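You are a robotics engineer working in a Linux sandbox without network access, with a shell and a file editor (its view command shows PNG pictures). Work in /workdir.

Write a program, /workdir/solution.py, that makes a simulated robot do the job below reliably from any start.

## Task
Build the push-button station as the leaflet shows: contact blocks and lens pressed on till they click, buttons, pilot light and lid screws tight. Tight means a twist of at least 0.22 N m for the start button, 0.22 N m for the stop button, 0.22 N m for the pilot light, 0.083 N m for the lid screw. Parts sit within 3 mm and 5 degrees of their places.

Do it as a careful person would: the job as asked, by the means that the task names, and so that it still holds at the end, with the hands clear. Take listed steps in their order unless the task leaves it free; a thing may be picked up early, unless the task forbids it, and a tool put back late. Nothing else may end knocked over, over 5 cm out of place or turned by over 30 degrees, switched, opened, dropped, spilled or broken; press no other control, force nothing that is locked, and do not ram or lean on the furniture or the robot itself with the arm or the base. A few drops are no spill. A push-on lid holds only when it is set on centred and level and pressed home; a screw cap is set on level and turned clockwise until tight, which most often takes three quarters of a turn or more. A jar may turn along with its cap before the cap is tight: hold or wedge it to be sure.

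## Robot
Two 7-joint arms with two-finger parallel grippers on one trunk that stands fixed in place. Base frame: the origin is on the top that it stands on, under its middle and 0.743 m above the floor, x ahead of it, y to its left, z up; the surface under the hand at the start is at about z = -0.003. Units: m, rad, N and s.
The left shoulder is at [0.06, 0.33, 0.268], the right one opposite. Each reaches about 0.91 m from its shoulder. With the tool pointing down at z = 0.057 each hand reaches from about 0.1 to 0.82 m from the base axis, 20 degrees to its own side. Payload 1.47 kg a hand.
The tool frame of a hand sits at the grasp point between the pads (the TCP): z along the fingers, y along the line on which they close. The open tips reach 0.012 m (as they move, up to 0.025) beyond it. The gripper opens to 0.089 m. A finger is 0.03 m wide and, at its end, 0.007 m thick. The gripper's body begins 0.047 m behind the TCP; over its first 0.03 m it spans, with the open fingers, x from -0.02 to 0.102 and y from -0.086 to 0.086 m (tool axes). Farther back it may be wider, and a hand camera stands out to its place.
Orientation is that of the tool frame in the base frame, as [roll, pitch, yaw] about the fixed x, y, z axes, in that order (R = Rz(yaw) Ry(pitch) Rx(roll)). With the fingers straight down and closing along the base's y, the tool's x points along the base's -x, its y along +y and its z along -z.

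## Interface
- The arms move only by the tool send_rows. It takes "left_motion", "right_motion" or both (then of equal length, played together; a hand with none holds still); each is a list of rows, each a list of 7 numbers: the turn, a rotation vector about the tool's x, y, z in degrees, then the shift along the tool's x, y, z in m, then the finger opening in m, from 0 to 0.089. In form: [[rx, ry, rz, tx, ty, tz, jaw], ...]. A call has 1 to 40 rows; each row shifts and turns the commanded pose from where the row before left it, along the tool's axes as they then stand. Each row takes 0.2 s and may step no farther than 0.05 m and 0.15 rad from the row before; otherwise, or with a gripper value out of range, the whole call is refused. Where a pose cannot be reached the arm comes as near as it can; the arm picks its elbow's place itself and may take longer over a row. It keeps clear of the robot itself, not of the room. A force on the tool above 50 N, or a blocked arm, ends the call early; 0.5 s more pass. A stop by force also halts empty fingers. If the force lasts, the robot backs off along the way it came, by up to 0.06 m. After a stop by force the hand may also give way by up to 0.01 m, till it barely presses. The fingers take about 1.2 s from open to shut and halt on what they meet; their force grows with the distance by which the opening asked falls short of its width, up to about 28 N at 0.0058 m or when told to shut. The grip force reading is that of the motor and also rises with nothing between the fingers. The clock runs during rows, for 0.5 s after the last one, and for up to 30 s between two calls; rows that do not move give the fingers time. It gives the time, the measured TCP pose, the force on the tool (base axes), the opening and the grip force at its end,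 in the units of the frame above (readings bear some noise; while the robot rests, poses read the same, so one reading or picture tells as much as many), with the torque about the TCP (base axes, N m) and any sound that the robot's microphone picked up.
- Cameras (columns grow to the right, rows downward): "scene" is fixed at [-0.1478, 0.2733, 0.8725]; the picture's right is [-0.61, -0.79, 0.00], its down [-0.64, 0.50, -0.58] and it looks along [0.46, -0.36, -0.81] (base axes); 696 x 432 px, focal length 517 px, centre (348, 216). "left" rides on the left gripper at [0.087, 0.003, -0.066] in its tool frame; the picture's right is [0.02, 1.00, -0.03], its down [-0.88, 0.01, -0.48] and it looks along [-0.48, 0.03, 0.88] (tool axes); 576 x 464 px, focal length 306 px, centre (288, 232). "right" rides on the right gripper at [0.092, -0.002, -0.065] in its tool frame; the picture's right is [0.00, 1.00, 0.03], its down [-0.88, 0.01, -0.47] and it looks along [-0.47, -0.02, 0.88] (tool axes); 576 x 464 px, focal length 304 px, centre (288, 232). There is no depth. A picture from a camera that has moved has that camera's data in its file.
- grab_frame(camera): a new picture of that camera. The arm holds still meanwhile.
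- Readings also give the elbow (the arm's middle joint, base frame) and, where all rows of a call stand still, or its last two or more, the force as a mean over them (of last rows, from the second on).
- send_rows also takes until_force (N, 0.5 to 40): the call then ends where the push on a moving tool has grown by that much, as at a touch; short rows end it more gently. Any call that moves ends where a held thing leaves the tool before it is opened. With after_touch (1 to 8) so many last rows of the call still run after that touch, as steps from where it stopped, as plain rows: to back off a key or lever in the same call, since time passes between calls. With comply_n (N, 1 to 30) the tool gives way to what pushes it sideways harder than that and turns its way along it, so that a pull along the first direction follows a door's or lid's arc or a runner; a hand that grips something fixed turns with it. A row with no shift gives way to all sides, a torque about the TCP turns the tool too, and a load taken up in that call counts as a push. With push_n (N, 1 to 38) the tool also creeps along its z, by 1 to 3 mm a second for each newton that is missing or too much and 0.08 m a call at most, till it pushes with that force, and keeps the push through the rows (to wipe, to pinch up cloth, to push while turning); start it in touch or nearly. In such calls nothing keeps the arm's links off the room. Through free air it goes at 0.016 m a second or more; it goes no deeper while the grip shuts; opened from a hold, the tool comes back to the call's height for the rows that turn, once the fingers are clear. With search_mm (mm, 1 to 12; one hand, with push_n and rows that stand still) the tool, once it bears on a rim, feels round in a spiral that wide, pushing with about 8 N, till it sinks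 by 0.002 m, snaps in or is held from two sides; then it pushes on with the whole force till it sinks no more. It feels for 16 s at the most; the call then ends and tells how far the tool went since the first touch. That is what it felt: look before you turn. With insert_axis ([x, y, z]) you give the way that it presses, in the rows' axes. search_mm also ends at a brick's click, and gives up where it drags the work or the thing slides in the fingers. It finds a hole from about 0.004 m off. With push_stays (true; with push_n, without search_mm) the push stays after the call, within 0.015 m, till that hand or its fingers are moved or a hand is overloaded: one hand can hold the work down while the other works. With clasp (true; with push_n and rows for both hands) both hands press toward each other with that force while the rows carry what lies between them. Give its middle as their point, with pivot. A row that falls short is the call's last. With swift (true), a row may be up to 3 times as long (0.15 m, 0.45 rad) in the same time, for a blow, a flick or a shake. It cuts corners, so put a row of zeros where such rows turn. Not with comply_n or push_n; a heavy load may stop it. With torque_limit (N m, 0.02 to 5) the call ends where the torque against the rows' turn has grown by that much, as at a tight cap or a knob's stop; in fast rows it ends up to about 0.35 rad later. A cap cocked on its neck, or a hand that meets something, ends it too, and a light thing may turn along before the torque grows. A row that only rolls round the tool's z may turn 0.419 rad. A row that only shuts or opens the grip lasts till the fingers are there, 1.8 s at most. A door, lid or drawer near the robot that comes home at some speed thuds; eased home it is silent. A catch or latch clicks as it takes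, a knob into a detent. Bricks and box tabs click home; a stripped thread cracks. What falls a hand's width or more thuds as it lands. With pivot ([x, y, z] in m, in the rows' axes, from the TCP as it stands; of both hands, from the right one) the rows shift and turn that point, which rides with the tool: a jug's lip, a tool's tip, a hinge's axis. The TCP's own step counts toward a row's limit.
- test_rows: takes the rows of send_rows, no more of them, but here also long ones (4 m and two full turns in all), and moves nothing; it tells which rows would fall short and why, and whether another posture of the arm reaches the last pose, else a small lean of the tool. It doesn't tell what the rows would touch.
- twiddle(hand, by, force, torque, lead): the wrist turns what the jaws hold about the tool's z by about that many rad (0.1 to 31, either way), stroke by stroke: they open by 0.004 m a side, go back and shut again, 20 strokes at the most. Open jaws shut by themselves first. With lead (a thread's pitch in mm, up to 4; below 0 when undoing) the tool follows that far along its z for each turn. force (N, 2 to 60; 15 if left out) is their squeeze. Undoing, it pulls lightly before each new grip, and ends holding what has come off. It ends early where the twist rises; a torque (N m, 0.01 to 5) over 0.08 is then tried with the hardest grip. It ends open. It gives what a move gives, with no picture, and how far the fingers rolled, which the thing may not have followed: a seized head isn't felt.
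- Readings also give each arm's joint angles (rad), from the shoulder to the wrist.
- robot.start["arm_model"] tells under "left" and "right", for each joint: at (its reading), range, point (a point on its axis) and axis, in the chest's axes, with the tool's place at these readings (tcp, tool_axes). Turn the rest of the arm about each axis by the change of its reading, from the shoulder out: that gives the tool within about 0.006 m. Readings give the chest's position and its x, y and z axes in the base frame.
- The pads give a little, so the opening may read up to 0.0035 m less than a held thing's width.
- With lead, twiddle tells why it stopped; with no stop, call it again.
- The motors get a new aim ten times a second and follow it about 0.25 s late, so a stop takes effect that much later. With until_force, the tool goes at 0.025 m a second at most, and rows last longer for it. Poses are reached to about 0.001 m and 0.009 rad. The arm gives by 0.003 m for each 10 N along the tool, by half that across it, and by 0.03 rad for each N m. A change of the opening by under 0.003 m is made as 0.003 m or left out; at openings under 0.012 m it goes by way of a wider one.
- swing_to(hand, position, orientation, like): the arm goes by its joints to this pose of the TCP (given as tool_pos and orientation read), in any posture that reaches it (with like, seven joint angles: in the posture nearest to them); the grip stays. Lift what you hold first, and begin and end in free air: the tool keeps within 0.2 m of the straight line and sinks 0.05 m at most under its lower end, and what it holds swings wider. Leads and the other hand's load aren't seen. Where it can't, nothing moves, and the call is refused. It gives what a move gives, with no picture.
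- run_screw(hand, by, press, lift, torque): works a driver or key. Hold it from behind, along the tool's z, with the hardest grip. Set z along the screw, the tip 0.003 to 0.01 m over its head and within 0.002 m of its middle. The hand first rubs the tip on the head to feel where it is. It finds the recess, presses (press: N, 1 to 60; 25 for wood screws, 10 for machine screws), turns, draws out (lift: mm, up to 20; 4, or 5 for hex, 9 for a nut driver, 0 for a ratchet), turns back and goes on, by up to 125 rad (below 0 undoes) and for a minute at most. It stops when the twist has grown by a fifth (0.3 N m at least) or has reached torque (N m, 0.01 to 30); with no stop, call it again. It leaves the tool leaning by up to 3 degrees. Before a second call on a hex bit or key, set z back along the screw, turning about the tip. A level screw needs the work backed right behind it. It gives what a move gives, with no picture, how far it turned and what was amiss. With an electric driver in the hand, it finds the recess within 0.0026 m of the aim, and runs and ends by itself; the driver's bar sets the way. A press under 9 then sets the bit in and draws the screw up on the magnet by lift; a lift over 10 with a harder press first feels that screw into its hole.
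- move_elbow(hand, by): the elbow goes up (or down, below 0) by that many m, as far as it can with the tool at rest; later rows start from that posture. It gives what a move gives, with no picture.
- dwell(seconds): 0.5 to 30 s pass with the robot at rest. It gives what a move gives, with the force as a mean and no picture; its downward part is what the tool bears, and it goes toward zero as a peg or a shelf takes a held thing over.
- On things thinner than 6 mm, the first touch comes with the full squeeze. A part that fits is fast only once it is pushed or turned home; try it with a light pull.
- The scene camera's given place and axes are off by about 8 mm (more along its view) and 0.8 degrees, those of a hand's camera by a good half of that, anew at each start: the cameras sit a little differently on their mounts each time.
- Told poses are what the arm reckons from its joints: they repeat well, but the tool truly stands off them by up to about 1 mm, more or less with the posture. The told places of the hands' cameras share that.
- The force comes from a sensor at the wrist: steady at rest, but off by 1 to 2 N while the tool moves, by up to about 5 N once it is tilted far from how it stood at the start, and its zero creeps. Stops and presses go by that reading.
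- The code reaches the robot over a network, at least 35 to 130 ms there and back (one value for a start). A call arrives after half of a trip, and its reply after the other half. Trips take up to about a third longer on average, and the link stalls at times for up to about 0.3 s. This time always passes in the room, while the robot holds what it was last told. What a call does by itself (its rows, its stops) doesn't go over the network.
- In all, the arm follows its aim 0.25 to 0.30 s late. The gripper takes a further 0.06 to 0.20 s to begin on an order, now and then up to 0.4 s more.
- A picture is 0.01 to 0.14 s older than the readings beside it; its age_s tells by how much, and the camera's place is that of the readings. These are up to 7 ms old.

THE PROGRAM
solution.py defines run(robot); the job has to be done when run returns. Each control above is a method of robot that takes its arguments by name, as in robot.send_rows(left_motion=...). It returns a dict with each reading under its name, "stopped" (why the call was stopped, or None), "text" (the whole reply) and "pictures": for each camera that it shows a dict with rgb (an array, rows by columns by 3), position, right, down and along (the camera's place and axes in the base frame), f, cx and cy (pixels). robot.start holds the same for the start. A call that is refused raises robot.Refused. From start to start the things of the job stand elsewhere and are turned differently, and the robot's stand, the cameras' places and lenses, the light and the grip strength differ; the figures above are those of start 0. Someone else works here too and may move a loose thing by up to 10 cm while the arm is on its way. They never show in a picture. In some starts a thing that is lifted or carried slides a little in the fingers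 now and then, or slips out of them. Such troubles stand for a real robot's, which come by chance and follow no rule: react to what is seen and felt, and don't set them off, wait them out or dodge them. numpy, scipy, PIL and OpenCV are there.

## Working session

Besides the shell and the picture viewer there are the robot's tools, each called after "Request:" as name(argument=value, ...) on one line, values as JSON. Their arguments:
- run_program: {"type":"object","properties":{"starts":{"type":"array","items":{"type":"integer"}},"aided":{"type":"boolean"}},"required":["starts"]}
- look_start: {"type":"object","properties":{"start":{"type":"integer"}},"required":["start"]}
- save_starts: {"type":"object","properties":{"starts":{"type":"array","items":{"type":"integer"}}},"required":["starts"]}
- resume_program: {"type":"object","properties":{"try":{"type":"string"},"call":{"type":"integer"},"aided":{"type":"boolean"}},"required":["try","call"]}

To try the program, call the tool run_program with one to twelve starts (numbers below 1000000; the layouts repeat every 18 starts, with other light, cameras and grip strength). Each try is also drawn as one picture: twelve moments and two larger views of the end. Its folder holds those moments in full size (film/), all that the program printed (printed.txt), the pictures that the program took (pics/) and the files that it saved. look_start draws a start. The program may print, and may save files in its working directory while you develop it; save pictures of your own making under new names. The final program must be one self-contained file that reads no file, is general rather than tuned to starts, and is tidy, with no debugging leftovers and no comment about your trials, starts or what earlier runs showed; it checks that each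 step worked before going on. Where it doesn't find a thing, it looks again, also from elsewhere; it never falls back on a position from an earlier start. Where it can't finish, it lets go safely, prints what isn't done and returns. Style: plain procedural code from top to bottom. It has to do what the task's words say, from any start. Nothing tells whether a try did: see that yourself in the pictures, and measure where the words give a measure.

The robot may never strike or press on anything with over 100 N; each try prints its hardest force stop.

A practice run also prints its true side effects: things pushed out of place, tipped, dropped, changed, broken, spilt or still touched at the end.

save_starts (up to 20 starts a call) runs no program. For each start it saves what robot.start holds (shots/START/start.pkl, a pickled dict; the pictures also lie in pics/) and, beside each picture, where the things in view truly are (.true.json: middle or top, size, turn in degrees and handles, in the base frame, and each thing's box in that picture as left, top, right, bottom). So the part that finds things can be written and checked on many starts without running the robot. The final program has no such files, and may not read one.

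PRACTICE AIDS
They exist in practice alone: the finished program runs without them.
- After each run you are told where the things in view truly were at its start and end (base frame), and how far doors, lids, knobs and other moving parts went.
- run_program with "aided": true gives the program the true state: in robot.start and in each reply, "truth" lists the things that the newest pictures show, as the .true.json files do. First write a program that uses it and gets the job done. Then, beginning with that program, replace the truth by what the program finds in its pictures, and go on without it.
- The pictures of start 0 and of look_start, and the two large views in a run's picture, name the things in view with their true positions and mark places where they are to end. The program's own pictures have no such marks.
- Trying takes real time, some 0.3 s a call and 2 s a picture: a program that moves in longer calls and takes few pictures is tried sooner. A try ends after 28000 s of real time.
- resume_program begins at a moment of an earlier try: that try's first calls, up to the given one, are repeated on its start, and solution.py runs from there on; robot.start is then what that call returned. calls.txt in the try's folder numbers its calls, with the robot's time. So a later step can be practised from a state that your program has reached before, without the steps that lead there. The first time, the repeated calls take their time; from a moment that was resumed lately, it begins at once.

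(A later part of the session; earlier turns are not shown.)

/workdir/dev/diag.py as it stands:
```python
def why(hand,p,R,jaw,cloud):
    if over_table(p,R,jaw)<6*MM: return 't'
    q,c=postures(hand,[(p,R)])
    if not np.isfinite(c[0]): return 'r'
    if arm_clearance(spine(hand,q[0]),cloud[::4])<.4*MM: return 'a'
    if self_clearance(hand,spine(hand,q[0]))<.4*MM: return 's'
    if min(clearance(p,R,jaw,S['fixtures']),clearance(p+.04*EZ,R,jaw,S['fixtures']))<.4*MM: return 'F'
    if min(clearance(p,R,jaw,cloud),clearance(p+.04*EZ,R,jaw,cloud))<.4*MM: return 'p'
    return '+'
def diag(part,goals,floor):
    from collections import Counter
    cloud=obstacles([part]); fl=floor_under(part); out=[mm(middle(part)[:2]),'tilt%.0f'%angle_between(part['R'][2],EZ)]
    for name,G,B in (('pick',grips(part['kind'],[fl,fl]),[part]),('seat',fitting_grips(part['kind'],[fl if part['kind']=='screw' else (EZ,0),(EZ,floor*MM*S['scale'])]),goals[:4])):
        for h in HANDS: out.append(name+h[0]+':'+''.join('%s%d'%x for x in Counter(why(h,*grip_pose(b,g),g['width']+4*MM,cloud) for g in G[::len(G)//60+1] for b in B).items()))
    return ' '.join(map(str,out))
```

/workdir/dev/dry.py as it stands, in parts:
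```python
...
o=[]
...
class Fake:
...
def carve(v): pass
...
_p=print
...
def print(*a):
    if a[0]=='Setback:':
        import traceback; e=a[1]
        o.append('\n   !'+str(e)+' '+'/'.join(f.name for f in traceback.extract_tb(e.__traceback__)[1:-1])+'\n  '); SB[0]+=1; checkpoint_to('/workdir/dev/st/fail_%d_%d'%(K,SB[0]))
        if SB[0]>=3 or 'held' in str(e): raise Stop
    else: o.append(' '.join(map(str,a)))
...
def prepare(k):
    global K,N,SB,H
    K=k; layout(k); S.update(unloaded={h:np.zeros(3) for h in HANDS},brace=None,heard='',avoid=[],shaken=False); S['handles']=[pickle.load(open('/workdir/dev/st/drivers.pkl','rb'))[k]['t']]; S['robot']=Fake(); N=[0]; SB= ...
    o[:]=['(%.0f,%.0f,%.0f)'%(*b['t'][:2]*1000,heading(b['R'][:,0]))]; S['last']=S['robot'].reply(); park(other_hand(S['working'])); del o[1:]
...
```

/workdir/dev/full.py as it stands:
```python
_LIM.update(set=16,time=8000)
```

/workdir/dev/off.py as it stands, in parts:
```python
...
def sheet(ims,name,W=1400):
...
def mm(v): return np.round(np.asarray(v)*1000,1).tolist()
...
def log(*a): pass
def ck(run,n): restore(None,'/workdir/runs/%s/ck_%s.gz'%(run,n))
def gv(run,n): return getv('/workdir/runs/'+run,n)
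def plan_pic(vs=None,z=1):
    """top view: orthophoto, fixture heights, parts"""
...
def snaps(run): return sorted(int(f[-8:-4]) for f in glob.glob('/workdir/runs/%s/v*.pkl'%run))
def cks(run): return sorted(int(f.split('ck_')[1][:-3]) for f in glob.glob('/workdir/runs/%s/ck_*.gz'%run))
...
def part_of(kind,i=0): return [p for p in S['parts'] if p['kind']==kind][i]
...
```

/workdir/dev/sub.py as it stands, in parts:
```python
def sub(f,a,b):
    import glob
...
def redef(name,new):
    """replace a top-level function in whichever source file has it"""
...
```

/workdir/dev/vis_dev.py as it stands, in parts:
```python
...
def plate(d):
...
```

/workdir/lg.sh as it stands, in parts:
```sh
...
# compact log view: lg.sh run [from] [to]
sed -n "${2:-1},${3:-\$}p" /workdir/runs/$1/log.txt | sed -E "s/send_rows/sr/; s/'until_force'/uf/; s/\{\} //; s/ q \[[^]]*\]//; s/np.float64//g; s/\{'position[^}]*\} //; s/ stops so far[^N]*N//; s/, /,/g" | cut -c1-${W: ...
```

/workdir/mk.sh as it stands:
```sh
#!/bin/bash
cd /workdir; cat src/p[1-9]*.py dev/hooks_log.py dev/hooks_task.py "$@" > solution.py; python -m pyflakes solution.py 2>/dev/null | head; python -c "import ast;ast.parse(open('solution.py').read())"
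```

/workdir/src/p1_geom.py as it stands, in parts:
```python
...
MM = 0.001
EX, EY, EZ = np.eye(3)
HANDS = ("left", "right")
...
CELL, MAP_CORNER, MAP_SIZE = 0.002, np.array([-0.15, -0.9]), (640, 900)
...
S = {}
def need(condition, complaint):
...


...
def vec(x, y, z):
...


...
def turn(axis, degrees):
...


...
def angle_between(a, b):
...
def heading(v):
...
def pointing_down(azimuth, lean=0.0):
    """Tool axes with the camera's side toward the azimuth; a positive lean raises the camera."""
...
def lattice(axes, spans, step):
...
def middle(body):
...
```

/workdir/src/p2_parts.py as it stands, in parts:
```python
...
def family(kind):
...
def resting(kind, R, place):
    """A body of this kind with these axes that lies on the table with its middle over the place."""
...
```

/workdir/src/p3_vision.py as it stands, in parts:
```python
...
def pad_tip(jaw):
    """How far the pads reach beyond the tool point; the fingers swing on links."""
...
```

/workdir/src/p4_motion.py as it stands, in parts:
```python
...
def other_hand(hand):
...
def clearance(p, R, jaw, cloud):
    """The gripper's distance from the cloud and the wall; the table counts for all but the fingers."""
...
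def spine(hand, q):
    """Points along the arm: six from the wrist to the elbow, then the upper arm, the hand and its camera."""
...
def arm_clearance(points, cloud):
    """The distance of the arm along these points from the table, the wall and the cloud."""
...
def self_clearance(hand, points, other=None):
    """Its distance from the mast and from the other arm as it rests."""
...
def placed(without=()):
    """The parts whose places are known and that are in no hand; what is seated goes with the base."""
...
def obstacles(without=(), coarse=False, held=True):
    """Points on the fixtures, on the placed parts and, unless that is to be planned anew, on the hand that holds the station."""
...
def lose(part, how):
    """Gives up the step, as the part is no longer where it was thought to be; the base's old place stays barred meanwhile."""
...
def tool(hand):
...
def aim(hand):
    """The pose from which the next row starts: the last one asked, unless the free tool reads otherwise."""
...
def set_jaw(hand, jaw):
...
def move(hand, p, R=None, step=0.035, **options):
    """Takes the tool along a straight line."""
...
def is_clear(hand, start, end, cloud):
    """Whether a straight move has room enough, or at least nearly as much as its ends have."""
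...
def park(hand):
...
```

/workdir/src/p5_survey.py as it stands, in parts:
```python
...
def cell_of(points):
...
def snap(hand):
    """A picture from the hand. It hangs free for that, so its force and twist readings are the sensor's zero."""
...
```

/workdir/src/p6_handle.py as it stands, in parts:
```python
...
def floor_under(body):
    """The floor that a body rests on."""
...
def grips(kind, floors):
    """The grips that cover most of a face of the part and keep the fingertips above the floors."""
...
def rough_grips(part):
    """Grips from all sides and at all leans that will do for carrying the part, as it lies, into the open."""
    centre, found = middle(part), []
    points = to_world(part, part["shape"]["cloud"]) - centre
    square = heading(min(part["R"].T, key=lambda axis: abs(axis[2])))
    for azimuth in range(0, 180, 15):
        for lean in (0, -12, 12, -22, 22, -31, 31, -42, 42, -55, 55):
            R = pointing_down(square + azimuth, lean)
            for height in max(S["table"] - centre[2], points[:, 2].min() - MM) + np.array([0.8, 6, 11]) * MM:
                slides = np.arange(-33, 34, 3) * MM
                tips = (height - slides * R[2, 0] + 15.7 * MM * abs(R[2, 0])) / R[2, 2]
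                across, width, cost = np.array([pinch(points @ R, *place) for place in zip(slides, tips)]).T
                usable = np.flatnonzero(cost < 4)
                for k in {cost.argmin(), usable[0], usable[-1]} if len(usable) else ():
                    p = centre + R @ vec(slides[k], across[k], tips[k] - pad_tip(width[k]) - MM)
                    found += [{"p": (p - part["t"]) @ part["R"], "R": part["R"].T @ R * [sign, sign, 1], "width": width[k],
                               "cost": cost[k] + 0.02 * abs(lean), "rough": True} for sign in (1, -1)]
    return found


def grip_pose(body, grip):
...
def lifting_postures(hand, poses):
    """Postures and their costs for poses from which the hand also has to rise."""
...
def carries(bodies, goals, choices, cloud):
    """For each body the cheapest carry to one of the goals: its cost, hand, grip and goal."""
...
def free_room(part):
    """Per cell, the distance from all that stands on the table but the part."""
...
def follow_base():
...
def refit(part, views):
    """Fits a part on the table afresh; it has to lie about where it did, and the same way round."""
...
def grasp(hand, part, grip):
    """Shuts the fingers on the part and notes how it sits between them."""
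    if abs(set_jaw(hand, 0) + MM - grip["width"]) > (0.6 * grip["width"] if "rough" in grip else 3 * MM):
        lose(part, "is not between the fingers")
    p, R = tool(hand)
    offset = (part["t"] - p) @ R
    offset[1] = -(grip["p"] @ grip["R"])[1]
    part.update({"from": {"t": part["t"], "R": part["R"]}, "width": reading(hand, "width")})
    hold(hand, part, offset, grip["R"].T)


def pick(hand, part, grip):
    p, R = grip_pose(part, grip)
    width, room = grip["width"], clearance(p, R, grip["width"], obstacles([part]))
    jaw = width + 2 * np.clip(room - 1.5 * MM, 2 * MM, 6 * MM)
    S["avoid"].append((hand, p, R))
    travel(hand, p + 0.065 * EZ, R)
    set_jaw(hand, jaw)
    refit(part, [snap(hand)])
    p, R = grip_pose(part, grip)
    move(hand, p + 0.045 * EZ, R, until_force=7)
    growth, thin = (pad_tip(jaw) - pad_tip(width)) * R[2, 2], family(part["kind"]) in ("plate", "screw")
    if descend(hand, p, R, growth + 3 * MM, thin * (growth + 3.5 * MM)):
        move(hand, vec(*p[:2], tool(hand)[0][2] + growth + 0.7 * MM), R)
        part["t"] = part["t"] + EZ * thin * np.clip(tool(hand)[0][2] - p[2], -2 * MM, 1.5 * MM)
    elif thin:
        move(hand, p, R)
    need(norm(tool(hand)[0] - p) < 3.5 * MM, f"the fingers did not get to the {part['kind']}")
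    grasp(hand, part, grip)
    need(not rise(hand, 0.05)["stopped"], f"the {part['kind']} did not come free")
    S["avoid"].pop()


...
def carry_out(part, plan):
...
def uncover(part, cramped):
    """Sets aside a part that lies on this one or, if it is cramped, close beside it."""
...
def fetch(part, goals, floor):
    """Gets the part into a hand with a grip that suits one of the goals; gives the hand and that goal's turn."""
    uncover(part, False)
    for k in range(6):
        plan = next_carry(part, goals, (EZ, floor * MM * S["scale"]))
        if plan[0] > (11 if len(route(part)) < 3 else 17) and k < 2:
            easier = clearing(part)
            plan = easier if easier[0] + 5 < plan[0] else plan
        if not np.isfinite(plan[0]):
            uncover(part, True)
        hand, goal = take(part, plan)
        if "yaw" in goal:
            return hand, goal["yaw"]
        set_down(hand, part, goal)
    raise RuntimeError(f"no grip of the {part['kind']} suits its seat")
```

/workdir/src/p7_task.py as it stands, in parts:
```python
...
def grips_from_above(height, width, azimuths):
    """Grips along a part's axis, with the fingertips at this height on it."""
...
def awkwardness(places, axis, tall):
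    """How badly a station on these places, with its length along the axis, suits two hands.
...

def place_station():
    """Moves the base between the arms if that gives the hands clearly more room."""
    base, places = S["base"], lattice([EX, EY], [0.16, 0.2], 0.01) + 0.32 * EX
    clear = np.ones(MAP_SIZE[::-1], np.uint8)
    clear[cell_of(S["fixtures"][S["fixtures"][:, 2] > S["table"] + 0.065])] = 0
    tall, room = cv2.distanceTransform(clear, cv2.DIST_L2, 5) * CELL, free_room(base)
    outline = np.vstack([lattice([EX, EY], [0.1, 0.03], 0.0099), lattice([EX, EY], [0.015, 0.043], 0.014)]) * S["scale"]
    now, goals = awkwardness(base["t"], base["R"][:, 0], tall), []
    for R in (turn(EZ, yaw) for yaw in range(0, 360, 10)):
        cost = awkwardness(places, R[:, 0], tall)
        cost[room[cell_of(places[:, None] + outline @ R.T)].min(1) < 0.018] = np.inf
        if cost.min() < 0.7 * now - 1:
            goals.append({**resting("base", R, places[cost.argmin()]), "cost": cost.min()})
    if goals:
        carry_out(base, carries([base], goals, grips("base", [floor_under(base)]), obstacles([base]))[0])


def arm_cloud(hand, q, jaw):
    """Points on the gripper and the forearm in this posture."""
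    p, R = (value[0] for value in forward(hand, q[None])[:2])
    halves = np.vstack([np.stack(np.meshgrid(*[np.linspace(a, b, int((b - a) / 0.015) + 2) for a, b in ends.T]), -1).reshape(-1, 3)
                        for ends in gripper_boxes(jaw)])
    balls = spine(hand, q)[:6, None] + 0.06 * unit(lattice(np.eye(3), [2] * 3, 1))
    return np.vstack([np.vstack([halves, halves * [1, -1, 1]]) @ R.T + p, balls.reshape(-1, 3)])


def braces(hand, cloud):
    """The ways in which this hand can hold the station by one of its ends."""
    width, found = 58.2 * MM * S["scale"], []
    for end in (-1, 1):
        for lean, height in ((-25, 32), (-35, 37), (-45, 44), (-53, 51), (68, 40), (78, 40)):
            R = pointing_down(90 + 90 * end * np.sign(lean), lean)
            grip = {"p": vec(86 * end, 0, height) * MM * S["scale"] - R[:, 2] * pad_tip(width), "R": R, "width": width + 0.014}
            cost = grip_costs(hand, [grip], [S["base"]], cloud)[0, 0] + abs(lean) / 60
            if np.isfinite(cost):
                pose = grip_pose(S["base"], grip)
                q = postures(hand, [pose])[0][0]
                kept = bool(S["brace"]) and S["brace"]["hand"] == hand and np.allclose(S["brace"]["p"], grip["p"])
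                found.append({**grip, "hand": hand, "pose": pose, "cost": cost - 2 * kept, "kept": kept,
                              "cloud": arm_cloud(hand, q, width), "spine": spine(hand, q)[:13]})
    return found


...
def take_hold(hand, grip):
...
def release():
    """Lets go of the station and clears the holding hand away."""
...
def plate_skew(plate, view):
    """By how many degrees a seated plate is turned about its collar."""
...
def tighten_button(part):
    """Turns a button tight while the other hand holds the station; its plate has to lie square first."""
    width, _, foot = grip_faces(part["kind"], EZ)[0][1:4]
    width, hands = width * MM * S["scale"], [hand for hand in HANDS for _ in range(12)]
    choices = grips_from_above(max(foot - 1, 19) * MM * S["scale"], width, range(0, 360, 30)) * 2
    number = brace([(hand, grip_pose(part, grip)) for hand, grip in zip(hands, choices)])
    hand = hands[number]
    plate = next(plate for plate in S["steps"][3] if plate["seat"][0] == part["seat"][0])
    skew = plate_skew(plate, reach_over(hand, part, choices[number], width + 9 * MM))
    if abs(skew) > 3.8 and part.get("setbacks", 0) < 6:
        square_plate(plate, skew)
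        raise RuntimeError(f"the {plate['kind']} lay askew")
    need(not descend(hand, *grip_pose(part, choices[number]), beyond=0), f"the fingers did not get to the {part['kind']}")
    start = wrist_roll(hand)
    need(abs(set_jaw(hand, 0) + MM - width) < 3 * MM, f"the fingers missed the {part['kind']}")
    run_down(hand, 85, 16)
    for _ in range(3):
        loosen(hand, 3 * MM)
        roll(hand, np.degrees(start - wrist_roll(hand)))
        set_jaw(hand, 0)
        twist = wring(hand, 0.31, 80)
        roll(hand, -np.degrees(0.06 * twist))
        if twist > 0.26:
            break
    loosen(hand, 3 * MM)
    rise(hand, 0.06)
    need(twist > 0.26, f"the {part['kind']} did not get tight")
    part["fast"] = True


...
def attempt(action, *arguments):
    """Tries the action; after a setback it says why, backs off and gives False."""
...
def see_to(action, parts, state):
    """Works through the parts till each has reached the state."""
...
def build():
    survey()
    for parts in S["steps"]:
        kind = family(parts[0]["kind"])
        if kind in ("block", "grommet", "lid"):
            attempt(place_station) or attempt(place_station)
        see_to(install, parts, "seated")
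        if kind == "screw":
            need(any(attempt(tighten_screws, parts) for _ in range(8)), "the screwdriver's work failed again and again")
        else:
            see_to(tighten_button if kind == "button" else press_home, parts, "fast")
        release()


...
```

```bash
cd /workdir && export OMP_NUM_THREADS=1 OPENBLAS_NUM_THREADS=1; python3 - <<'E'
exec(open('dev/sub.py').read())
sub('p6','''    for azimuth in range(0, 180, 15):
        for lean in (0, -12, 12, -22, 22, -31, 31, -42, 42, -55, 55):
''','''    for azimuth in range(0, 180, 15):
        slant = 0.08 * abs((azimuth + 45) % 90 - 45) * (part["kind"] == "screw")
        for lean in (0, -12, 12, -22, 22, -31, 31, -42, 42, -55, 55):
''')
sub('p6','''"cost": cost[k] + 0.02 * abs(lean), "rough"''','''"cost": cost[k] + slant + 0.02 * abs(lean), "rough"''')
sub('p6','''    if abs(set_jaw(hand, 0) + MM - grip["width"]) > (0.6 * grip["width"] if "rough" in grip else 3 * MM):
''','''    excess = set_jaw(hand, 0) + MM - grip["width"]
    if abs(excess) > (0.6 * grip["width"] if "rough" in grip else 3 * MM) or part["kind"] == "screw" and excess < -0.5 * MM:
''')
sub('p6','''growth + 0.7 * MM''','''growth + (0.3 if thin else 0.7) * MM''')
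sub('p6','''            uncover(part, True)
        hand''','''            uncover(part, True)
            S["in vain"][part["kind"]].append(middle(part))
            lose(part, "cannot be gripped as it lies")
        hand''')
E
cat dry.sh; cat dev/dry.py
```

```text
#!/bin/bash
cd /workdir; export OMP_NUM_THREADS=1 OPENBLAS_NUM_THREADS=1
python dev/dry.py "$1" $3 > dev/a.out 2>&1 & python dev/dry.py "$2" $3 > dev/b.out 2>&1; wait; cat dev/a.out dev/b.out | grep -v '^ *$'| uniq | sed -E 's/ (block|grommet|plate|button)/_\1/g; s/green_block/Gb/g; s/red_block/Rb/g; s/white_block/Wb/g; s/blue_block/Bb/g; s/\.0,/,/g;s/\.0\]/]/g'| cut -c1-520
exec(open('/workdir/dev/off.py').read())
exec(open('/workdir/dev/diag.py').read())
o=[]
def frames():
    f=sys._getframe(1); out=[]
    while f: out.append(f); f=f.f_back
    return out
def ctx(): 
    fs=frames(); k=[f.f_locals['part']['kind'] for f in fs if f.f_code.co_name in('install','tighten_button','pick','set_down')]
    return '/'.join(f.f_code.co_name for f in fs if f.f_code.co_filename[:2] in('p5','p6','p7') and f.f_code.co_name not in('attempt','see_to','build','run','<listcomp>','<genexpr>','take'))+':'+''.join(k[:1])
class Fake:
    class Refused(Exception): pass
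    def __init__(s):
        s.q={h:reading(h,'joint angles') for h in HANDS}; s.pose={h:tool(h) for h in HANDS}; s.w={h:OPEN for h in HANDS}; s.n=0
        for h in HANDS: s.q[h]=inverse(h,s.pose[h][0][None],s.pose[h][1][None],s.q[h][None],5)[0][0]
    def reply(s,stopped=None):
        r={'stopped':stopped,'heard':'snap'}; s.n+=1
        for h in HANDS: r.update({h+'_tool_pos':s.pose[h][0],h+'_orientation':Rotation.from_matrix(s.pose[h][1]).as_euler('xyz'),h+'_force':[0,0,0],h+'_wrist_torque':[0,0,0],h+'_width':s.w[h],h+'_joint angles':s.q[h]})
        d=norm(spine('left',s.q['left'])[:13,None]-spine('right',s.q['right'])[:13]).min()
        if d<0.15: warn('near%.0f'%(d*1000))
        return r
    def send_rows(s,left_motion=None,right_motion=None,**k):
        h='left' if left_motion else 'right'; p,R=s.pose[h]; rows=left_motion or right_motion; last=(p,R); worst=0
        for i,row in enumerate(rows):
            p=p+R@row[3:6]; R=R@spin(np.radians(row[:3]))
            if i==len(rows)-1 or norm(p-last[0])>0.06 or norm(rotvec(R.T@last[1]))>0.5:
                q,m=inverse(h,p[None],R[None],s.q[h][None],5); s.q[h]=q[0]; last=(p,R); worst=max(worst,m[0])
        if worst>2*MM: warn('miss%.0f%s'%(worst*1000,s.q[h].round(1).tolist()))
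        s.pose[h]=p,R
        if row[6]>0: s.w[h]=row[6]
        elif sys._getframe(4).f_code.co_name=='set_jaw':
            for f in frames():
                if f.f_code.co_name=='take_hold': s.w[h]=0.057*S['scale']; break
                if f.f_code.co_name=='grasp': s.w[h]=f.f_locals['grip']['width']-MM; break
                if 'width' in f.f_locals: s.w[h]=f.f_locals['width']-MM; break
        return s.reply('tq' if 'torque_limit' in k else None)
    def swing_to(s,hand,position,like,orientation):
        s.q[hand]=np.array(like); s.pose[hand]=np.array(position),Rotation.from_euler('xyz',orientation).as_matrix(); return s.reply()
    def run_screw(s,hand,**k):
        s.pose[hand]=s.pose[hand][0]-0.008*EZ,s.pose[hand][1]; return s.reply('grown')
def warn(w):
    c=ctx()
    if not any(x.endswith(c) and x[:4]==w[:4] for x in o[-3:]): o.append(w+'@'+c)
def snap(h): return {}
def refit(p,v): follow_base()
def fit_in_hand(*a): pass
def carve(v): pass
def wring(h,t,*a): return t
def confirm_seat(hand,part):
    part.update(seat_pose(part),seated=True)
    if part['kind']=='lid':
        n=sum(v is not None for v in [view_from(hand,middle(part),0.2,(0,14,-10,28),range(f,f+90,20)) for f in (0,120,240)])
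        if n<2: o.append('lidviews%d'%n)
        S['base'].update(kind='box',shape=S['shapes']['box'])
def spot_driver(places):
    t=pickle.load(open('/workdir/dev/st/drivers.pkl','rb'))[K]; foot=vec(*t['t'][:2],S['table'])
    n=sum(v is not None for v in [view_from(nearest_hand(foot),foot+0.15*EZ,0.22,(-28,-14,0),range(f,f+90,20)) for f in (0,120,240)])
    if n<2: o.append('driverviews%d'%n)
    S['stand']=t; S['driver'].update(S['stand']); map_fixtures(); return True
def survey(): pass
_take=take
def take(part,plan):
    N[0]+=1
    if plan[0]>9 or part['kind'] in('base','screw'): o.append('%s:%.1f%s'%(part['kind'],plan[0],(plan[1] or '-')[0]))
    if not np.isfinite(plan[0]) and 'seat' in part:
        kind=family(part['kind']); floor,sym=FITS[kind][3:]; o.append(diag(part,[seat_pose(part,8*(kind=='screw'),y) for y in range(0,360,max(sym,90))],floor))
    if part is S['base'] and plan[3]: o.append('->(%.0f,%.0f,%.0f)'%(*plan[3]['t'][:2]*1000,heading(plan[3]['R'][:,0])))
    return _take(part,plan)
_cl=clearing
def clearing(p):
    t=time.time(); r=_cl(p); o.append('[clear %s %.1f %.0fs]'%(p['kind'],r[0],time.time()-t)); return r
_sw=swing
def swing(h,q,pose=None,splits=3):
    if splits==3:
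        f=sys._getframe(2).f_locals
        if f.get('room',1)<0.01 or f.get('height',0)>0.3 and f['p'][2]<0.25 and f['start'][0][2]<0.25: H[0]+=1
    return _sw(h,q,pose,splits)
_fly=fly
def fly(hand,p,R):
    if _fly(hand,p,R): return True
    cloud,start,q0=obstacles(coarse=True),tool(hand),reading(hand,'joint angles'); q1=postures(hand,[(p,R)])[0][0]; w=[]
    for height in (0.09,0.15,0.25,0.39):
        a,b=raised(hand,start,q0,S['table']+height),raised(hand,(p,R),q1,S['table']+height); qa,qb=follow(hand,q0,start,a),follow(hand,q1,(p,R),b)
        if qb is None: w.append('qb'); continue
        x='qa,'*(qa is None); qa=q0 if qa is None else qa
        path=np.linspace(qa,qb,20); P,A=forward(hand,path)[:2]; sp=[spine(hand,q) for q in path]
        pc=[path_clearance(hand,[u],[v],cloud) for u,v in zip(P,A)]; ac=[arm_clearance(u,cloud) for u in sp]; sc=[self_clearance(hand,u)+.015 for u in sp]
        for n,c in (('p',pc),('a',ac),('s',sc),('z',P[:,2]-S['table']-.04)):
            if min(c)<0.005: x+='%s%.0f@%d,'%(n,min(c)*1000,np.argmin(c))
        w.append(x+'up,'*(not is_clear(hand,start,a,cloud))+'down'*(not is_clear(hand,b,(p,R),cloud)))
    o.append('\n   FLY %s %s lean%.0f -> %s lean%.0f %s %s\n  '%(hand,mm(start[0]),angle_between(start[1][:,2],-EZ),mm(p),angle_between(R[:,2],-EZ),' | '.join(w),ctx()))
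    S['flyargs']=(hand,p,R); checkpoint_to('/workdir/dev/st/fly_%d'%K)
    if sys._getframe(1).f_code.co_name=='park':
        S['robot'].q[hand]=q1; S['robot'].pose[hand]=(p,R); S['last']=S['robot'].reply(); return True
    return False
_br=brace
def brace(*a):
    old=S['brace']; r=_br(*a)
    o.append('keep' if old is S['brace'] else 'B%s%.0f'%(S['brace']['hand'][0],angle_between(S['brace']['R'][:,2],-EZ))); return r
_tap=tap
def tap(h,y,a): _tap(h,y,a); return vec(0,0,3 if a[1]==-2.7 else 0.5)
_see=see_to
def see_to(action,parts,*a):
    if action is tighten_button and len(sys.argv)<3 and len(parts)>1: checkpoint_to('/workdir/dev/st/btn_%d'%K)
    _see(action,parts,*a)
_p=print
class Stop(Exception): pass
def print(*a):
    if a[0]=='Setback:':
        import traceback; e=a[1]
        o.append('\n   !'+str(e)+' '+'/'.join(f.name for f in traceback.extract_tb(e.__traceback__)[1:-1])+'\n  '); SB[0]+=1; checkpoint_to('/workdir/dev/st/fail_%d_%d'%(K,SB[0]))
        if SB[0]>=3 or 'held' in str(e): raise Stop
    else: o.append(' '.join(map(str,a)))
def checkpoint_to(path):
    d=os.getcwd(); os.chdir(os.path.dirname(path)); checkpoint(os.path.basename(path)); os.chdir(d)
def prepare(k):
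    global K,N,SB,H
    K=k; layout(k); S.update(unloaded={h:np.zeros(3) for h in HANDS},brace=None,heard='',avoid=[],shaken=False); S['handles']=[pickle.load(open('/workdir/dev/st/drivers.pkl','rb'))[k]['t']]; S['robot']=Fake(); N=[0]; SB=[0]; H=[0]; b=S['base']
    o[:]=['(%.0f,%.0f,%.0f)'%(*b['t'][:2]*1000,heading(b['R'][:,0]))]; S['last']=S['robot'].reply(); park(other_hand(S['working'])); del o[1:]
if __name__=='__main__' and len(sys.argv)>1:
  for k in eval(sys.argv[1]):
    prepare(k); t=time.time()
    if len(sys.argv)>2:
        restore(None,'/workdir/dev/st/ck_btn_%d.gz'%k); S['robot']=Fake(); S['steps']=[s for s in S['steps'] if s[0]['seat'][2]>40 and 'plate' not in s[0]['kind']]; b=S['base']; o.append('(%.0f,%.0f,%.0f)'%(*b['t'][:2]*1000,heading(b['R'][:,0])))
    S['in a row']=0
    try: build(); park(S['working'])
    except (Stop,RuntimeError) as e: o.append('STOP')
    _p(k,'%.0fs'%(time.time()-t),'takes',N[0],'calls',S['robot'].n,'high',H[0],*o,flush=True)
```

```bash
cd /workdir && export OMP_NUM_THREADS=1 OPENBLAS_NUM_THREADS=1; python3 - <<'E'
exec(open('dev/sub.py').read())
sub('p7','''next(plate for plate in S["steps"][3] if plate["seat"][0] == part["seat"][0])''','''next(other for other in placed() if family(other["kind"]) == "plate" and other["seat"][0] == part["seat"][0])''')
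sub('dev/dry.py','def carve(v): pass','def carve(v): pass\ndef plate_skew(*a): return 0')
E
grep -E "take base|place_station" runs/046_start40/log.txt | cut -c1-150; cat > dev/w7.py <<'E'
exec(open('/workdir/dev/off.py').read())
run='046_start40'; L=open('runs/%s/log.txt'%run).read().split('\n'); i=[i for i,l in enumerate(L) if l.startswith('== tighten_button')][0]; ims=[]
vs=None
for c in (cks(run)[0],[int(L[k-1].split()[1]) for k,l in enumerate(L) if l.startswith('== place_st')][-1],int(L[i-1].split()[1])):
    ck(run,c); vs=vs or [gv(run,n) for n in snaps(run)[:20]]; ims.append(plan_pic(vs)[:,90:550]); print(c,mm(S['base']['t']),heading(S['base']['R'][:,0]))
sheet(ims,'a')
cloud=obstacles([S['base']],held=False)
for h in HANDS: print(h,[(mm(o['p'])[0],round(angle_between(o['R'][:,2],-EZ)),round(o['cost'],1)) for o in braces(h,cloud)], '| fixtures only',[(mm(o['p'])[0],round(angle_between(o['R'][:,2],-EZ)),round(o['cost'],1)) for o in braces(h,S['fixtures'])])
E
python3 dev/w7.py | sed 's/np.float64//g'
```

```text
== place_station  cpu 61
   # take base 3.78 left [284.8, -188.0, 18.2] grip [0.0, 0.0, 23.0] w 54.3 lean 0 0 to [220.0, -100.0, -7.8]
== place_station  cpu 146
== place_station  cpu 191
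63 [284.8, -188.0, -7.8] 9.082588057734027
625 [220.2, -95.6, -6.2] -99.70102373475753
836 [220.0, -93.7, -6.4] -100.80830476486784
left [(-89.2, 25, (1.5)), (-92.3, 35, (1.8)), (-99.6, 68, (5.6))] | fixtures only [(-89.2, 25, (1.5)), (-92.3, 35, (1.7)), (-95.0, 45, (1.9)), (-96.9, 53, (2.8)), (-99.6, 68, (4.9))]
right [(-89.2, 25, (0.5)), (-92.3, 35, (0.8)), (-99.6, 68, (3.8))] | fixtures only [(-89.2, 25, (0.5)), (-92.3, 35, (0.7)), (-95.0, 45, (0.9)), (-96.9, 53, (1.7)), (-99.6, 68, (3.2))]
```

View /workdir/v/a.png

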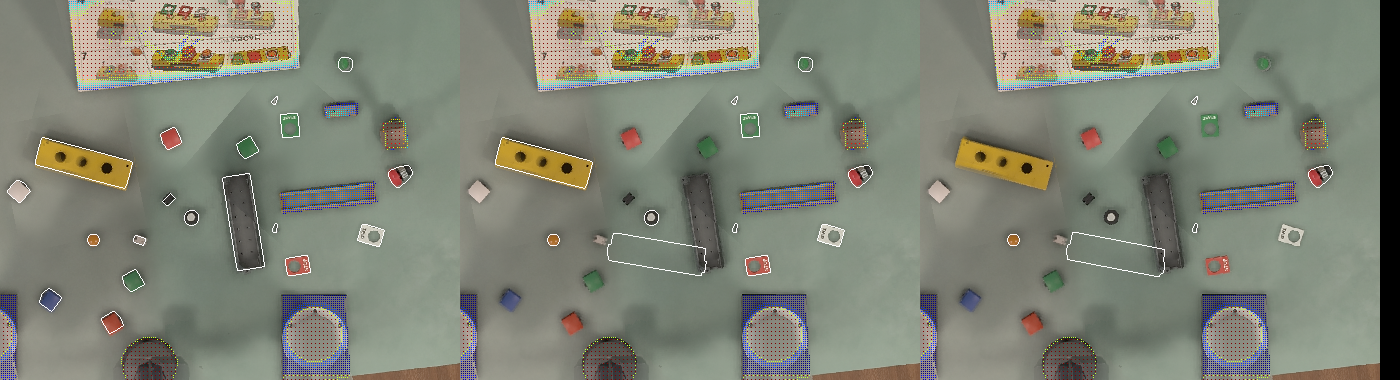

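```bash
cd /workdir && export OMP_NUM_THREADS=1 OPENBLAS_NUM_THREADS=1; python3 - <<'E'
exec(open('dev/sub.py').read())
sub('p7','''((-25, 32), (-35, 37), (-45, 44), (-53, 51), (68, 40), (78, 40))''','''((-12, 32), (-25, 32), (-35, 37), (-45, 44), (-53, 51), (68, 40), (73, 42), (78, 45))''')
E
cat > dev/w8.py <<'E'
sys_argv=__import__('sys').argv; __import__('sys').argv=sys_argv[:1]
exec(open('/workdir/dev/dry.py').read())
for run in sys_argv[1:]:
    L=open('runs/%s/log.txt'%run).read().split('\n'); i=[i for i,l in enumerate(L) if l.startswith('== tighten_button')][0]
    K=int(run.split('start')[1])%18; prepare(K); ck(run,int(L[i-1].split()[1])); S['robot']=Fake(); o[:]=[]; S['steps']=S['steps'][4:]; t=time.time()
    try: build(); park(S['working'])
    except (Stop,RuntimeError) as e: o.append('STOP')
    _p(run,'%.0fs'%(time.time()-t),*o)
E
python3 dev/w8.py 046_start40
```

```text
046_start40 1s 
   !the station cannot be held tighten_button/brace/brace
   STOP
```

```bash
cd /workdir && export OMP_NUM_THREADS=1 OPENBLAS_NUM_THREADS=1; cat > dev/w9.py <<'E'
exec(open('/workdir/dev/off.py').read())
ck('046_start40',836); cloud=obstacles([S['base']],held=False); width=58.2*MM*S['scale']; part=part_of('start button')
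for hand in HANDS:
  for end in (-1,1):
    out=[]
    for lean,height in ((-1,32),(-12,32),(-25,32),(-53,51),(60,40),(68,40),(73,42),(78,45),(78,50),(84,55)):
        R = pointing_down(90 + 90 * end * np.sign(lean), lean)
        grip = {"p": vec(86 * end, 0, height) * MM * S["scale"] - R[:, 2] * pad_tip(width), "R": R, "width": width + 0.014}
        p,R=grip_pose(S['base'],grip); q,c=lifting_postures(hand,[(p,R)]); sp=spine(hand,q[0])
        if not np.isfinite(c[0]): continue
        ac=arm_cloud(hand,q[0],width); h2=other_hand(hand); best=-1
        for g in grips_from_above(19*MM*S['scale'],0.029,range(0,360,30)):
            P,A=grip_pose(part,g); poses=[(P,A@turn(EZ,a)) for a in (0,45,90)]; qs,cs=lifting_postures(h2,poses)
            if np.isfinite(cs).all() and np.ptp(qs,axis=0).max()<2: best=max(best,min(min(clearance(*po,0.045,ac),arm_clearance(spine(h2,u),ac),self_clearance(h2,spine(h2,u),sp[:13])) for u,po in zip(qs,poses)))
        out.append('%d/%d: c%.1f cl%.0f arm%.0f self%.0f turn%.0f;'%(lean,height,c[0],1000*clearance(p,R,width+.018,cloud),1000*arm_clearance(sp,cloud),1000*self_clearance(hand,sp),best*1000))
    print(hand,end,*out)
E
python3 dev/w9.py
```

```text
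left -1 -1/32: c0.2 cl36 arm94 self109 turn-87; -12/32: c0.8 cl36 arm90 self109 turn-58; -25/32: c1.0 cl30 arm87 self106 turn-22; -53/51: c1.1 cl-4 arm81 self170 turn6; 60/40: c2.6 cl23 arm83 self161 turn-4; 68/40: c3.7 cl7 arm86 self153 turn-4; 73/42: c4.0 cl-0 arm91 self99 turn-2; 78/45: c4.1 cl-4 arm97 self59 turn8; 78/50: c4.1 cl-2 arm95 self65 turn5; 84/55: c4.2 cl-4 arm92 self35 turn8;
left 1 -1/32: c0.0 cl36 arm66 self54 turn-97; -12/32: c0.1 cl36 arm65 self36 turn-103; -25/32: c0.1 cl10 arm47 self-1 turn-85;
right -1 -1/32: c0.0 cl36 arm100 self118 turn-87; -12/32: c0.0 cl36 arm99 self111 turn-102; -25/32: c0.0 cl30 arm103 self101 turn-93; -53/51: c0.1 cl-4 arm98 self84 turn-107; 60/40: c2.0 cl23 arm82 self75 turn-113; 68/40: c2.0 cl7 arm71 self72 turn-112; 73/42: c2.0 cl-0 arm67 self73 turn-97; 78/45: c1.9 cl-4 arm59 self74 turn-94; 78/50: c1.9 cl-2 arm60 self74 turn-96; 84/55: c1.8 cl-4 arm54 self72 turn-75;
right 1 -1/32: c3.1 cl36 arm8 self132 turn1; 78/45: c4.3 cl-4 arm35 self159 turn-48; 78/50: c4.3 cl-4 arm35 self158 turn-42;
```

```bash
cd /workdir && export OMP_NUM_THREADS=1 OPENBLAS_NUM_THREADS=1; python3 - <<'E'
exec(open('dev/sub.py').read())
redef('place_station','''
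def place_station():
    """Moves the station between the arms if that gives the hands clearly more room. With its lid on, it is slid."""
    base, places, closed = S["base"], lattice([EX, EY], [0.16, 0.2], 0.01) + 0.32 * EX, S["base"]["kind"] == "box"
    clear = np.ones(MAP_SIZE[::-1], np.uint8)
    clear[cell_of(S["fixtures"][S["fixtures"][:, 2] > S["table"] + 0.065])] = 0
    tall, room = cv2.distanceTransform(clear, cv2.DIST_L2, 5) * CELL, free_room(base)
    outline = np.vstack([lattice([EX, EY], [0.1, 0.03], 0.0099), lattice([EX, EY], [0.015, 0.043], 0.014)]) * S["scale"]
    now, goals = awkwardness(base["t"], base["R"][:, 0], tall), []
    for yaw in range(-90, 91, 10) if closed else range(0, 360, 10):
        R = turn(EZ, yaw + heading(base["R"][:, 0]))
        cost = awkwardness(places, R[:, 0], tall)
        for share in np.linspace(1, 0.1, 10 if closed else 1):
            swept = base["t"] + share * (places[:, None] - base["t"]) + outline @ (turn(EZ, share * yaw) @ base["R"]).T
            cost[room[cell_of(swept)].min(1) < 0.004 + 0.014 * share] = np.inf
        if cost.min() < 0.7 * now - (0.5 if closed else 1):
            goals.append({**resting("base", R, places[cost.argmin()]), "cost": cost.min()})
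    if goals and closed:
        slide_station(goals)
    elif goals:
        carry_out(base, carries([base], goals, grips("base", [floor_under(base)]), obstacles([base]))[0])


def slide_station(goals):
    """Draws the station over the table, by one of its ends, to the easiest of the goals."""
    base, cloud = S["base"], obstacles([S["base"]])
    cost, hand, grip, goal = carries([base], goals, braces("left", cloud) + braces("right", cloud), cloud)[0]
    need(np.isfinite(cost) and is_clear(hand, grip_pose(base, grip), grip_pose(goal, grip), cloud), "the station cannot be slid")
    take_hold(hand, {**grip, "hand": hand})
    p, R = grip_pose(goal, grip)
    move(hand, vec(*p[:2], aim(hand)[0][2]), R, step=5 * MM, until_force=8)
    p, R = tool(hand)
    base["R"] = turn(EZ, heading(R @ grip["R"][0]))
    base["t"] = vec(*(p - base["R"] @ grip["p"])[:2], base["t"][2])
    follow_base()
    release()
    refit(base, [snap(hand)])
''')
sub('p7','''        see_to(install, parts, "seated")
''','''        see_to(install, parts, "seated")
        if kind == "button":
            attempt(place_station) or attempt(place_station)
''')
E
python3 dev/w8.py 046_start40; (./dry.sh "range(0,18,2)" "range(1,18,2)" > /tmp/dry.txt 2>&1 &) ; sleep 500; cat dev/a.out dev/b.out | wc -l
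```

```text
046_start40 47s Br25 Bl25 Bl45 screw:6.4r screw:3.0l screw:6.7l screw:4.3r Bl53 keep keep
4
```

```bash
cd /workdir && sleep 575; cat dev/a.out dev/b.out | wc -l
```

```text
11
```

```bash
cd /workdir && sleep 560; cat dev/only.py; cat /tmp/dry.txt; cat dev/a.out dev/b.out | grep -c takes
```

```text
_begin=begin
def begin(robot):
    _begin(robot)
    keep=('lid','white plate','pilot button','screw','lens')
    S['only']=[s for s in ([p for p in s if p['kind'] in keep] for s in S['steps']) if s]
_wrap('survey',after=lambda *a:S.update(steps=S['only']))
_LIM.update(set=4,time=3000)
17
```

```bash
cd /workdir && sleep 100; cat /tmp/dry.txt | cut -c1-420; pgrep -f dry.py
```

```text
0 145s takes 30 calls 647 high 4 (338,-104,-98) base:0.8l ->(290,-40,-88) Wb:10.7l Br35 Bl12 Br45 screw:2.8r screw:3.7r Bl53 keep keep
2 203s takes 35 calls 788 high 2 (236,-36,175) base:1.6l ->(230,0,75) [clear Gb 1.7 14s] [clear Rb 5.1 12s] [clear Bb 3.2 16s] [clear white_grommet 5.5 25s] Bl12 Br12 Bl35 screw:9.4r screw:4.3r screw:5.0r screw:2.3r Bl53 keep keep
4 165s takes 32 calls 717 high 7 (285,-188,9) base:3.4l ->(230,-120,-91) Gb:10.0l [clear Rb 3.3 14s] Bb:10.2l base:1.3l ->(240,-20,-101) Br12 Bl25 Bl45 screw:3.8r screw:3.6l Bl53 keep keep
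6 150s takes 32 calls 686 high 5 (406,-63,141) base:0.6l ->(300,0,91) Gb:9.2l red_plate:9.1r white_plate:9.9r [clear stop_button 1.1 21s] Bl25 Br25 Br45 screw:7.6r screw:4.3r screw:6.3l Bl53 keep keep
8 223s takes 36 calls 773 high 0 (313,-190,-76) base:4.4l ->(240,130,-96) Gb:9.5l [clear Gb 1.3 18s] [clear Wb 3.8 15s] base:0.7r ->(300,0,-96) Br12 Bl12 Bl35 screw:6.7r screw:3.0l screw:4.2r Bl53 keep keep
10 207s takes 36 calls 770 high 5 (390,-99,-58) base:0.8l ->(340,-30,-88) Gb:9.2l [clear Rb 2.1 12s] Bb:9.6r white_grommet:10.3l white_plate:10.2l Br12 Bl12 Br35 screw:4.2l screw:4.5r Bl53 keep keep
12 111s takes 24 calls 473 high 0 (375,-304,150) base:1.2l ->(250,0,80) Rb:10.5l Rb:9.6l Bb:9.2l [clear green_plate 4.3 4s] 
   !the green_plate may have tipped as it was set down install/fetch/set_down
   !the green_plate was not found install/look_for
   red_plate:9.1l 
   !the green_plate was not found install/look_for
   STOP
14 259s takes 37 calls 754 high 12 (282,-101,-81) Gb:9.9r Rb:10.3l [clear Rb 4.7 10s] 
   FLY left [283.5, -87.4, 107.8] lean0 -> [18.1, 214.4, 89.2] lean31 p-4@7,a-1@11,s-78@11, | p-4@8,s-76@13, | p-4@12,s-39@15, | s-41@15,down pick/fetch/install:Rb
   !the left arm did not get through install/fetch/take/take/pick/travel
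   [clear Rb 5.7 10s] [clear Bb 2.4 14s] base:1.1l ->(280,-20,-91) white_plate:10.3r Br12 Bl12 Bl35 screw:3.7l screw:8.6l screw:4.2r Bl53 keep keep
16 159s takes 35 calls 712 high 6 (334,38,-85) Gb:10.4l Gb:9.3l Rb:10.0r Bb:9.6l white_plate:9.2r [clear stop_button 1.9 16s] Br12 Bl12 Br35 screw:6.5r screw:3.7r screw:6.1r screw:3.5r Bl53 keep keep
1 169s takes 35 calls 746 high 1 (314,86,-81) base:1.3l ->(320,40,-91) [clear Gb 3.3 12s] Rb:9.7l [clear white_grommet 4.6 14s] stop_button:9.3l Br12 Bl12 Bl35 screw:7.1r screw:5.9r screw:3.5l screw:5.8r Bl45 keep keep
3 173s takes 33 calls 708 high 10 (371,-86,35) base:0.7l ->(310,-20,-85) [clear Gb 4.6 9s] Rb:9.4l miss38[-1.7, 0.5, 1, 3, 1, 0.7, -3]@descend/pick/fetch/install:Rb miss6[-3, 0.7, 2.3, 3.1, 0.7, 1.1, -2.2]@set_down/fetch/install:Rb Wb:9.2l [clear Bb 3.2 12s] Bb:9.4l Br12 Bl12 Bl35 screw:4.4l screw:6.7r Bl53 keep keep
5 157s takes 34 calls 717 high 4 (289,-167,-102) base:1.2l ->(300,-50,-102) Rb:9.6r Wb:9.2r [clear Bb 2.1 14s] Br12 Bl25 Bl45 screw:3.5l screw:5.3r Bl53 keep keep
7 136s takes 31 calls 701 high 3 (274,199,168) base:2.3r ->(250,70,-102) Gb:9.1l [clear stop_button 2.7 14s] Br12 Bl12 Bl35 screw:3.8l screw:2.9r Bl53 keep keep
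9 143s takes 32 calls 685 high 3 (157,-123,-86) base:6.0r ->(230,-120,-96) Gb:10.0l base:1.1l ->(250,-20,-96) white_grommet:9.4l Br12 Bl12 Bl35 screw:4.7l [clear screw 7.5 3s] screw:7.5r screw:4.5r Bl53 keep keep
11 232s takes 37 calls 767 high 0 (443,-396,122) base:9.6r ->(160,-90,-128) [clear Gb 1.2 24s] Gb:9.7r Rb:10.3r [clear Wb 1.2 18s] Wb:9.2r [clear Bb 1.6 10s] [clear Bb 1.2 9s] Bb:13.2l base:3.0r ->(220,-80,-98) lid:10.0r Br12 Bl12 Br35 screw:6.0r screw:7.0r screw:2.2r Bl53 keep keep
13 275s takes 36 calls 761 high 5 (185,-55,-114) base:1.3l ->(270,30,-94) Gb:9.3l Gb:9.9l [clear Rb 1.5 19s] [clear Rb 1.4 17s] Rb:18.4r miss4[1.6, -0.1, -0.4, 2.7, -2.2, 0.1, -0.9]@pick/fetch/install:Rb [clear Wb 2.0 9s] [clear Bb 1.1 21s] [clear lens 2.9 36s] Br12 Bl12 Bl45 screw:5.1r screw:4.9l screw:2.9r Bl53 keep keep
15 153s takes 34 calls 718 high 4 (173,149,87) base:5.2l ->(240,130,77) [clear Bb 1.1 20s] Bb:9.2r Bl12 Br12 Br35 screw:3.5r screw:7.3l screw:3.3l Bl53 keep keep
17 214s takes 35 calls 715 high 1 (410,94,-23) base:2.1l ->(330,80,-103) Gb:9.7r [clear white_grommet 3.4 13s] green_plate:9.0l [clear stop_button 0.9 22s] Br12 Bl25 keep screw:3.7l [clear screw 5.1 7s] screw:5.1l screw:4.4l screw:2.0l Bl53 keep keep
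```

```bash
cd /workdir && python3 - <<'E'
exec(open('dev/sub.py').read())
sub('p7','''+ abs(lean) / 60''','''+ abs(abs(lean) - 25) / 60''')
E
./mk.sh dev/full.py && python3 -c "import solution" && rm -f log.txt
```

```text
(no output)
```

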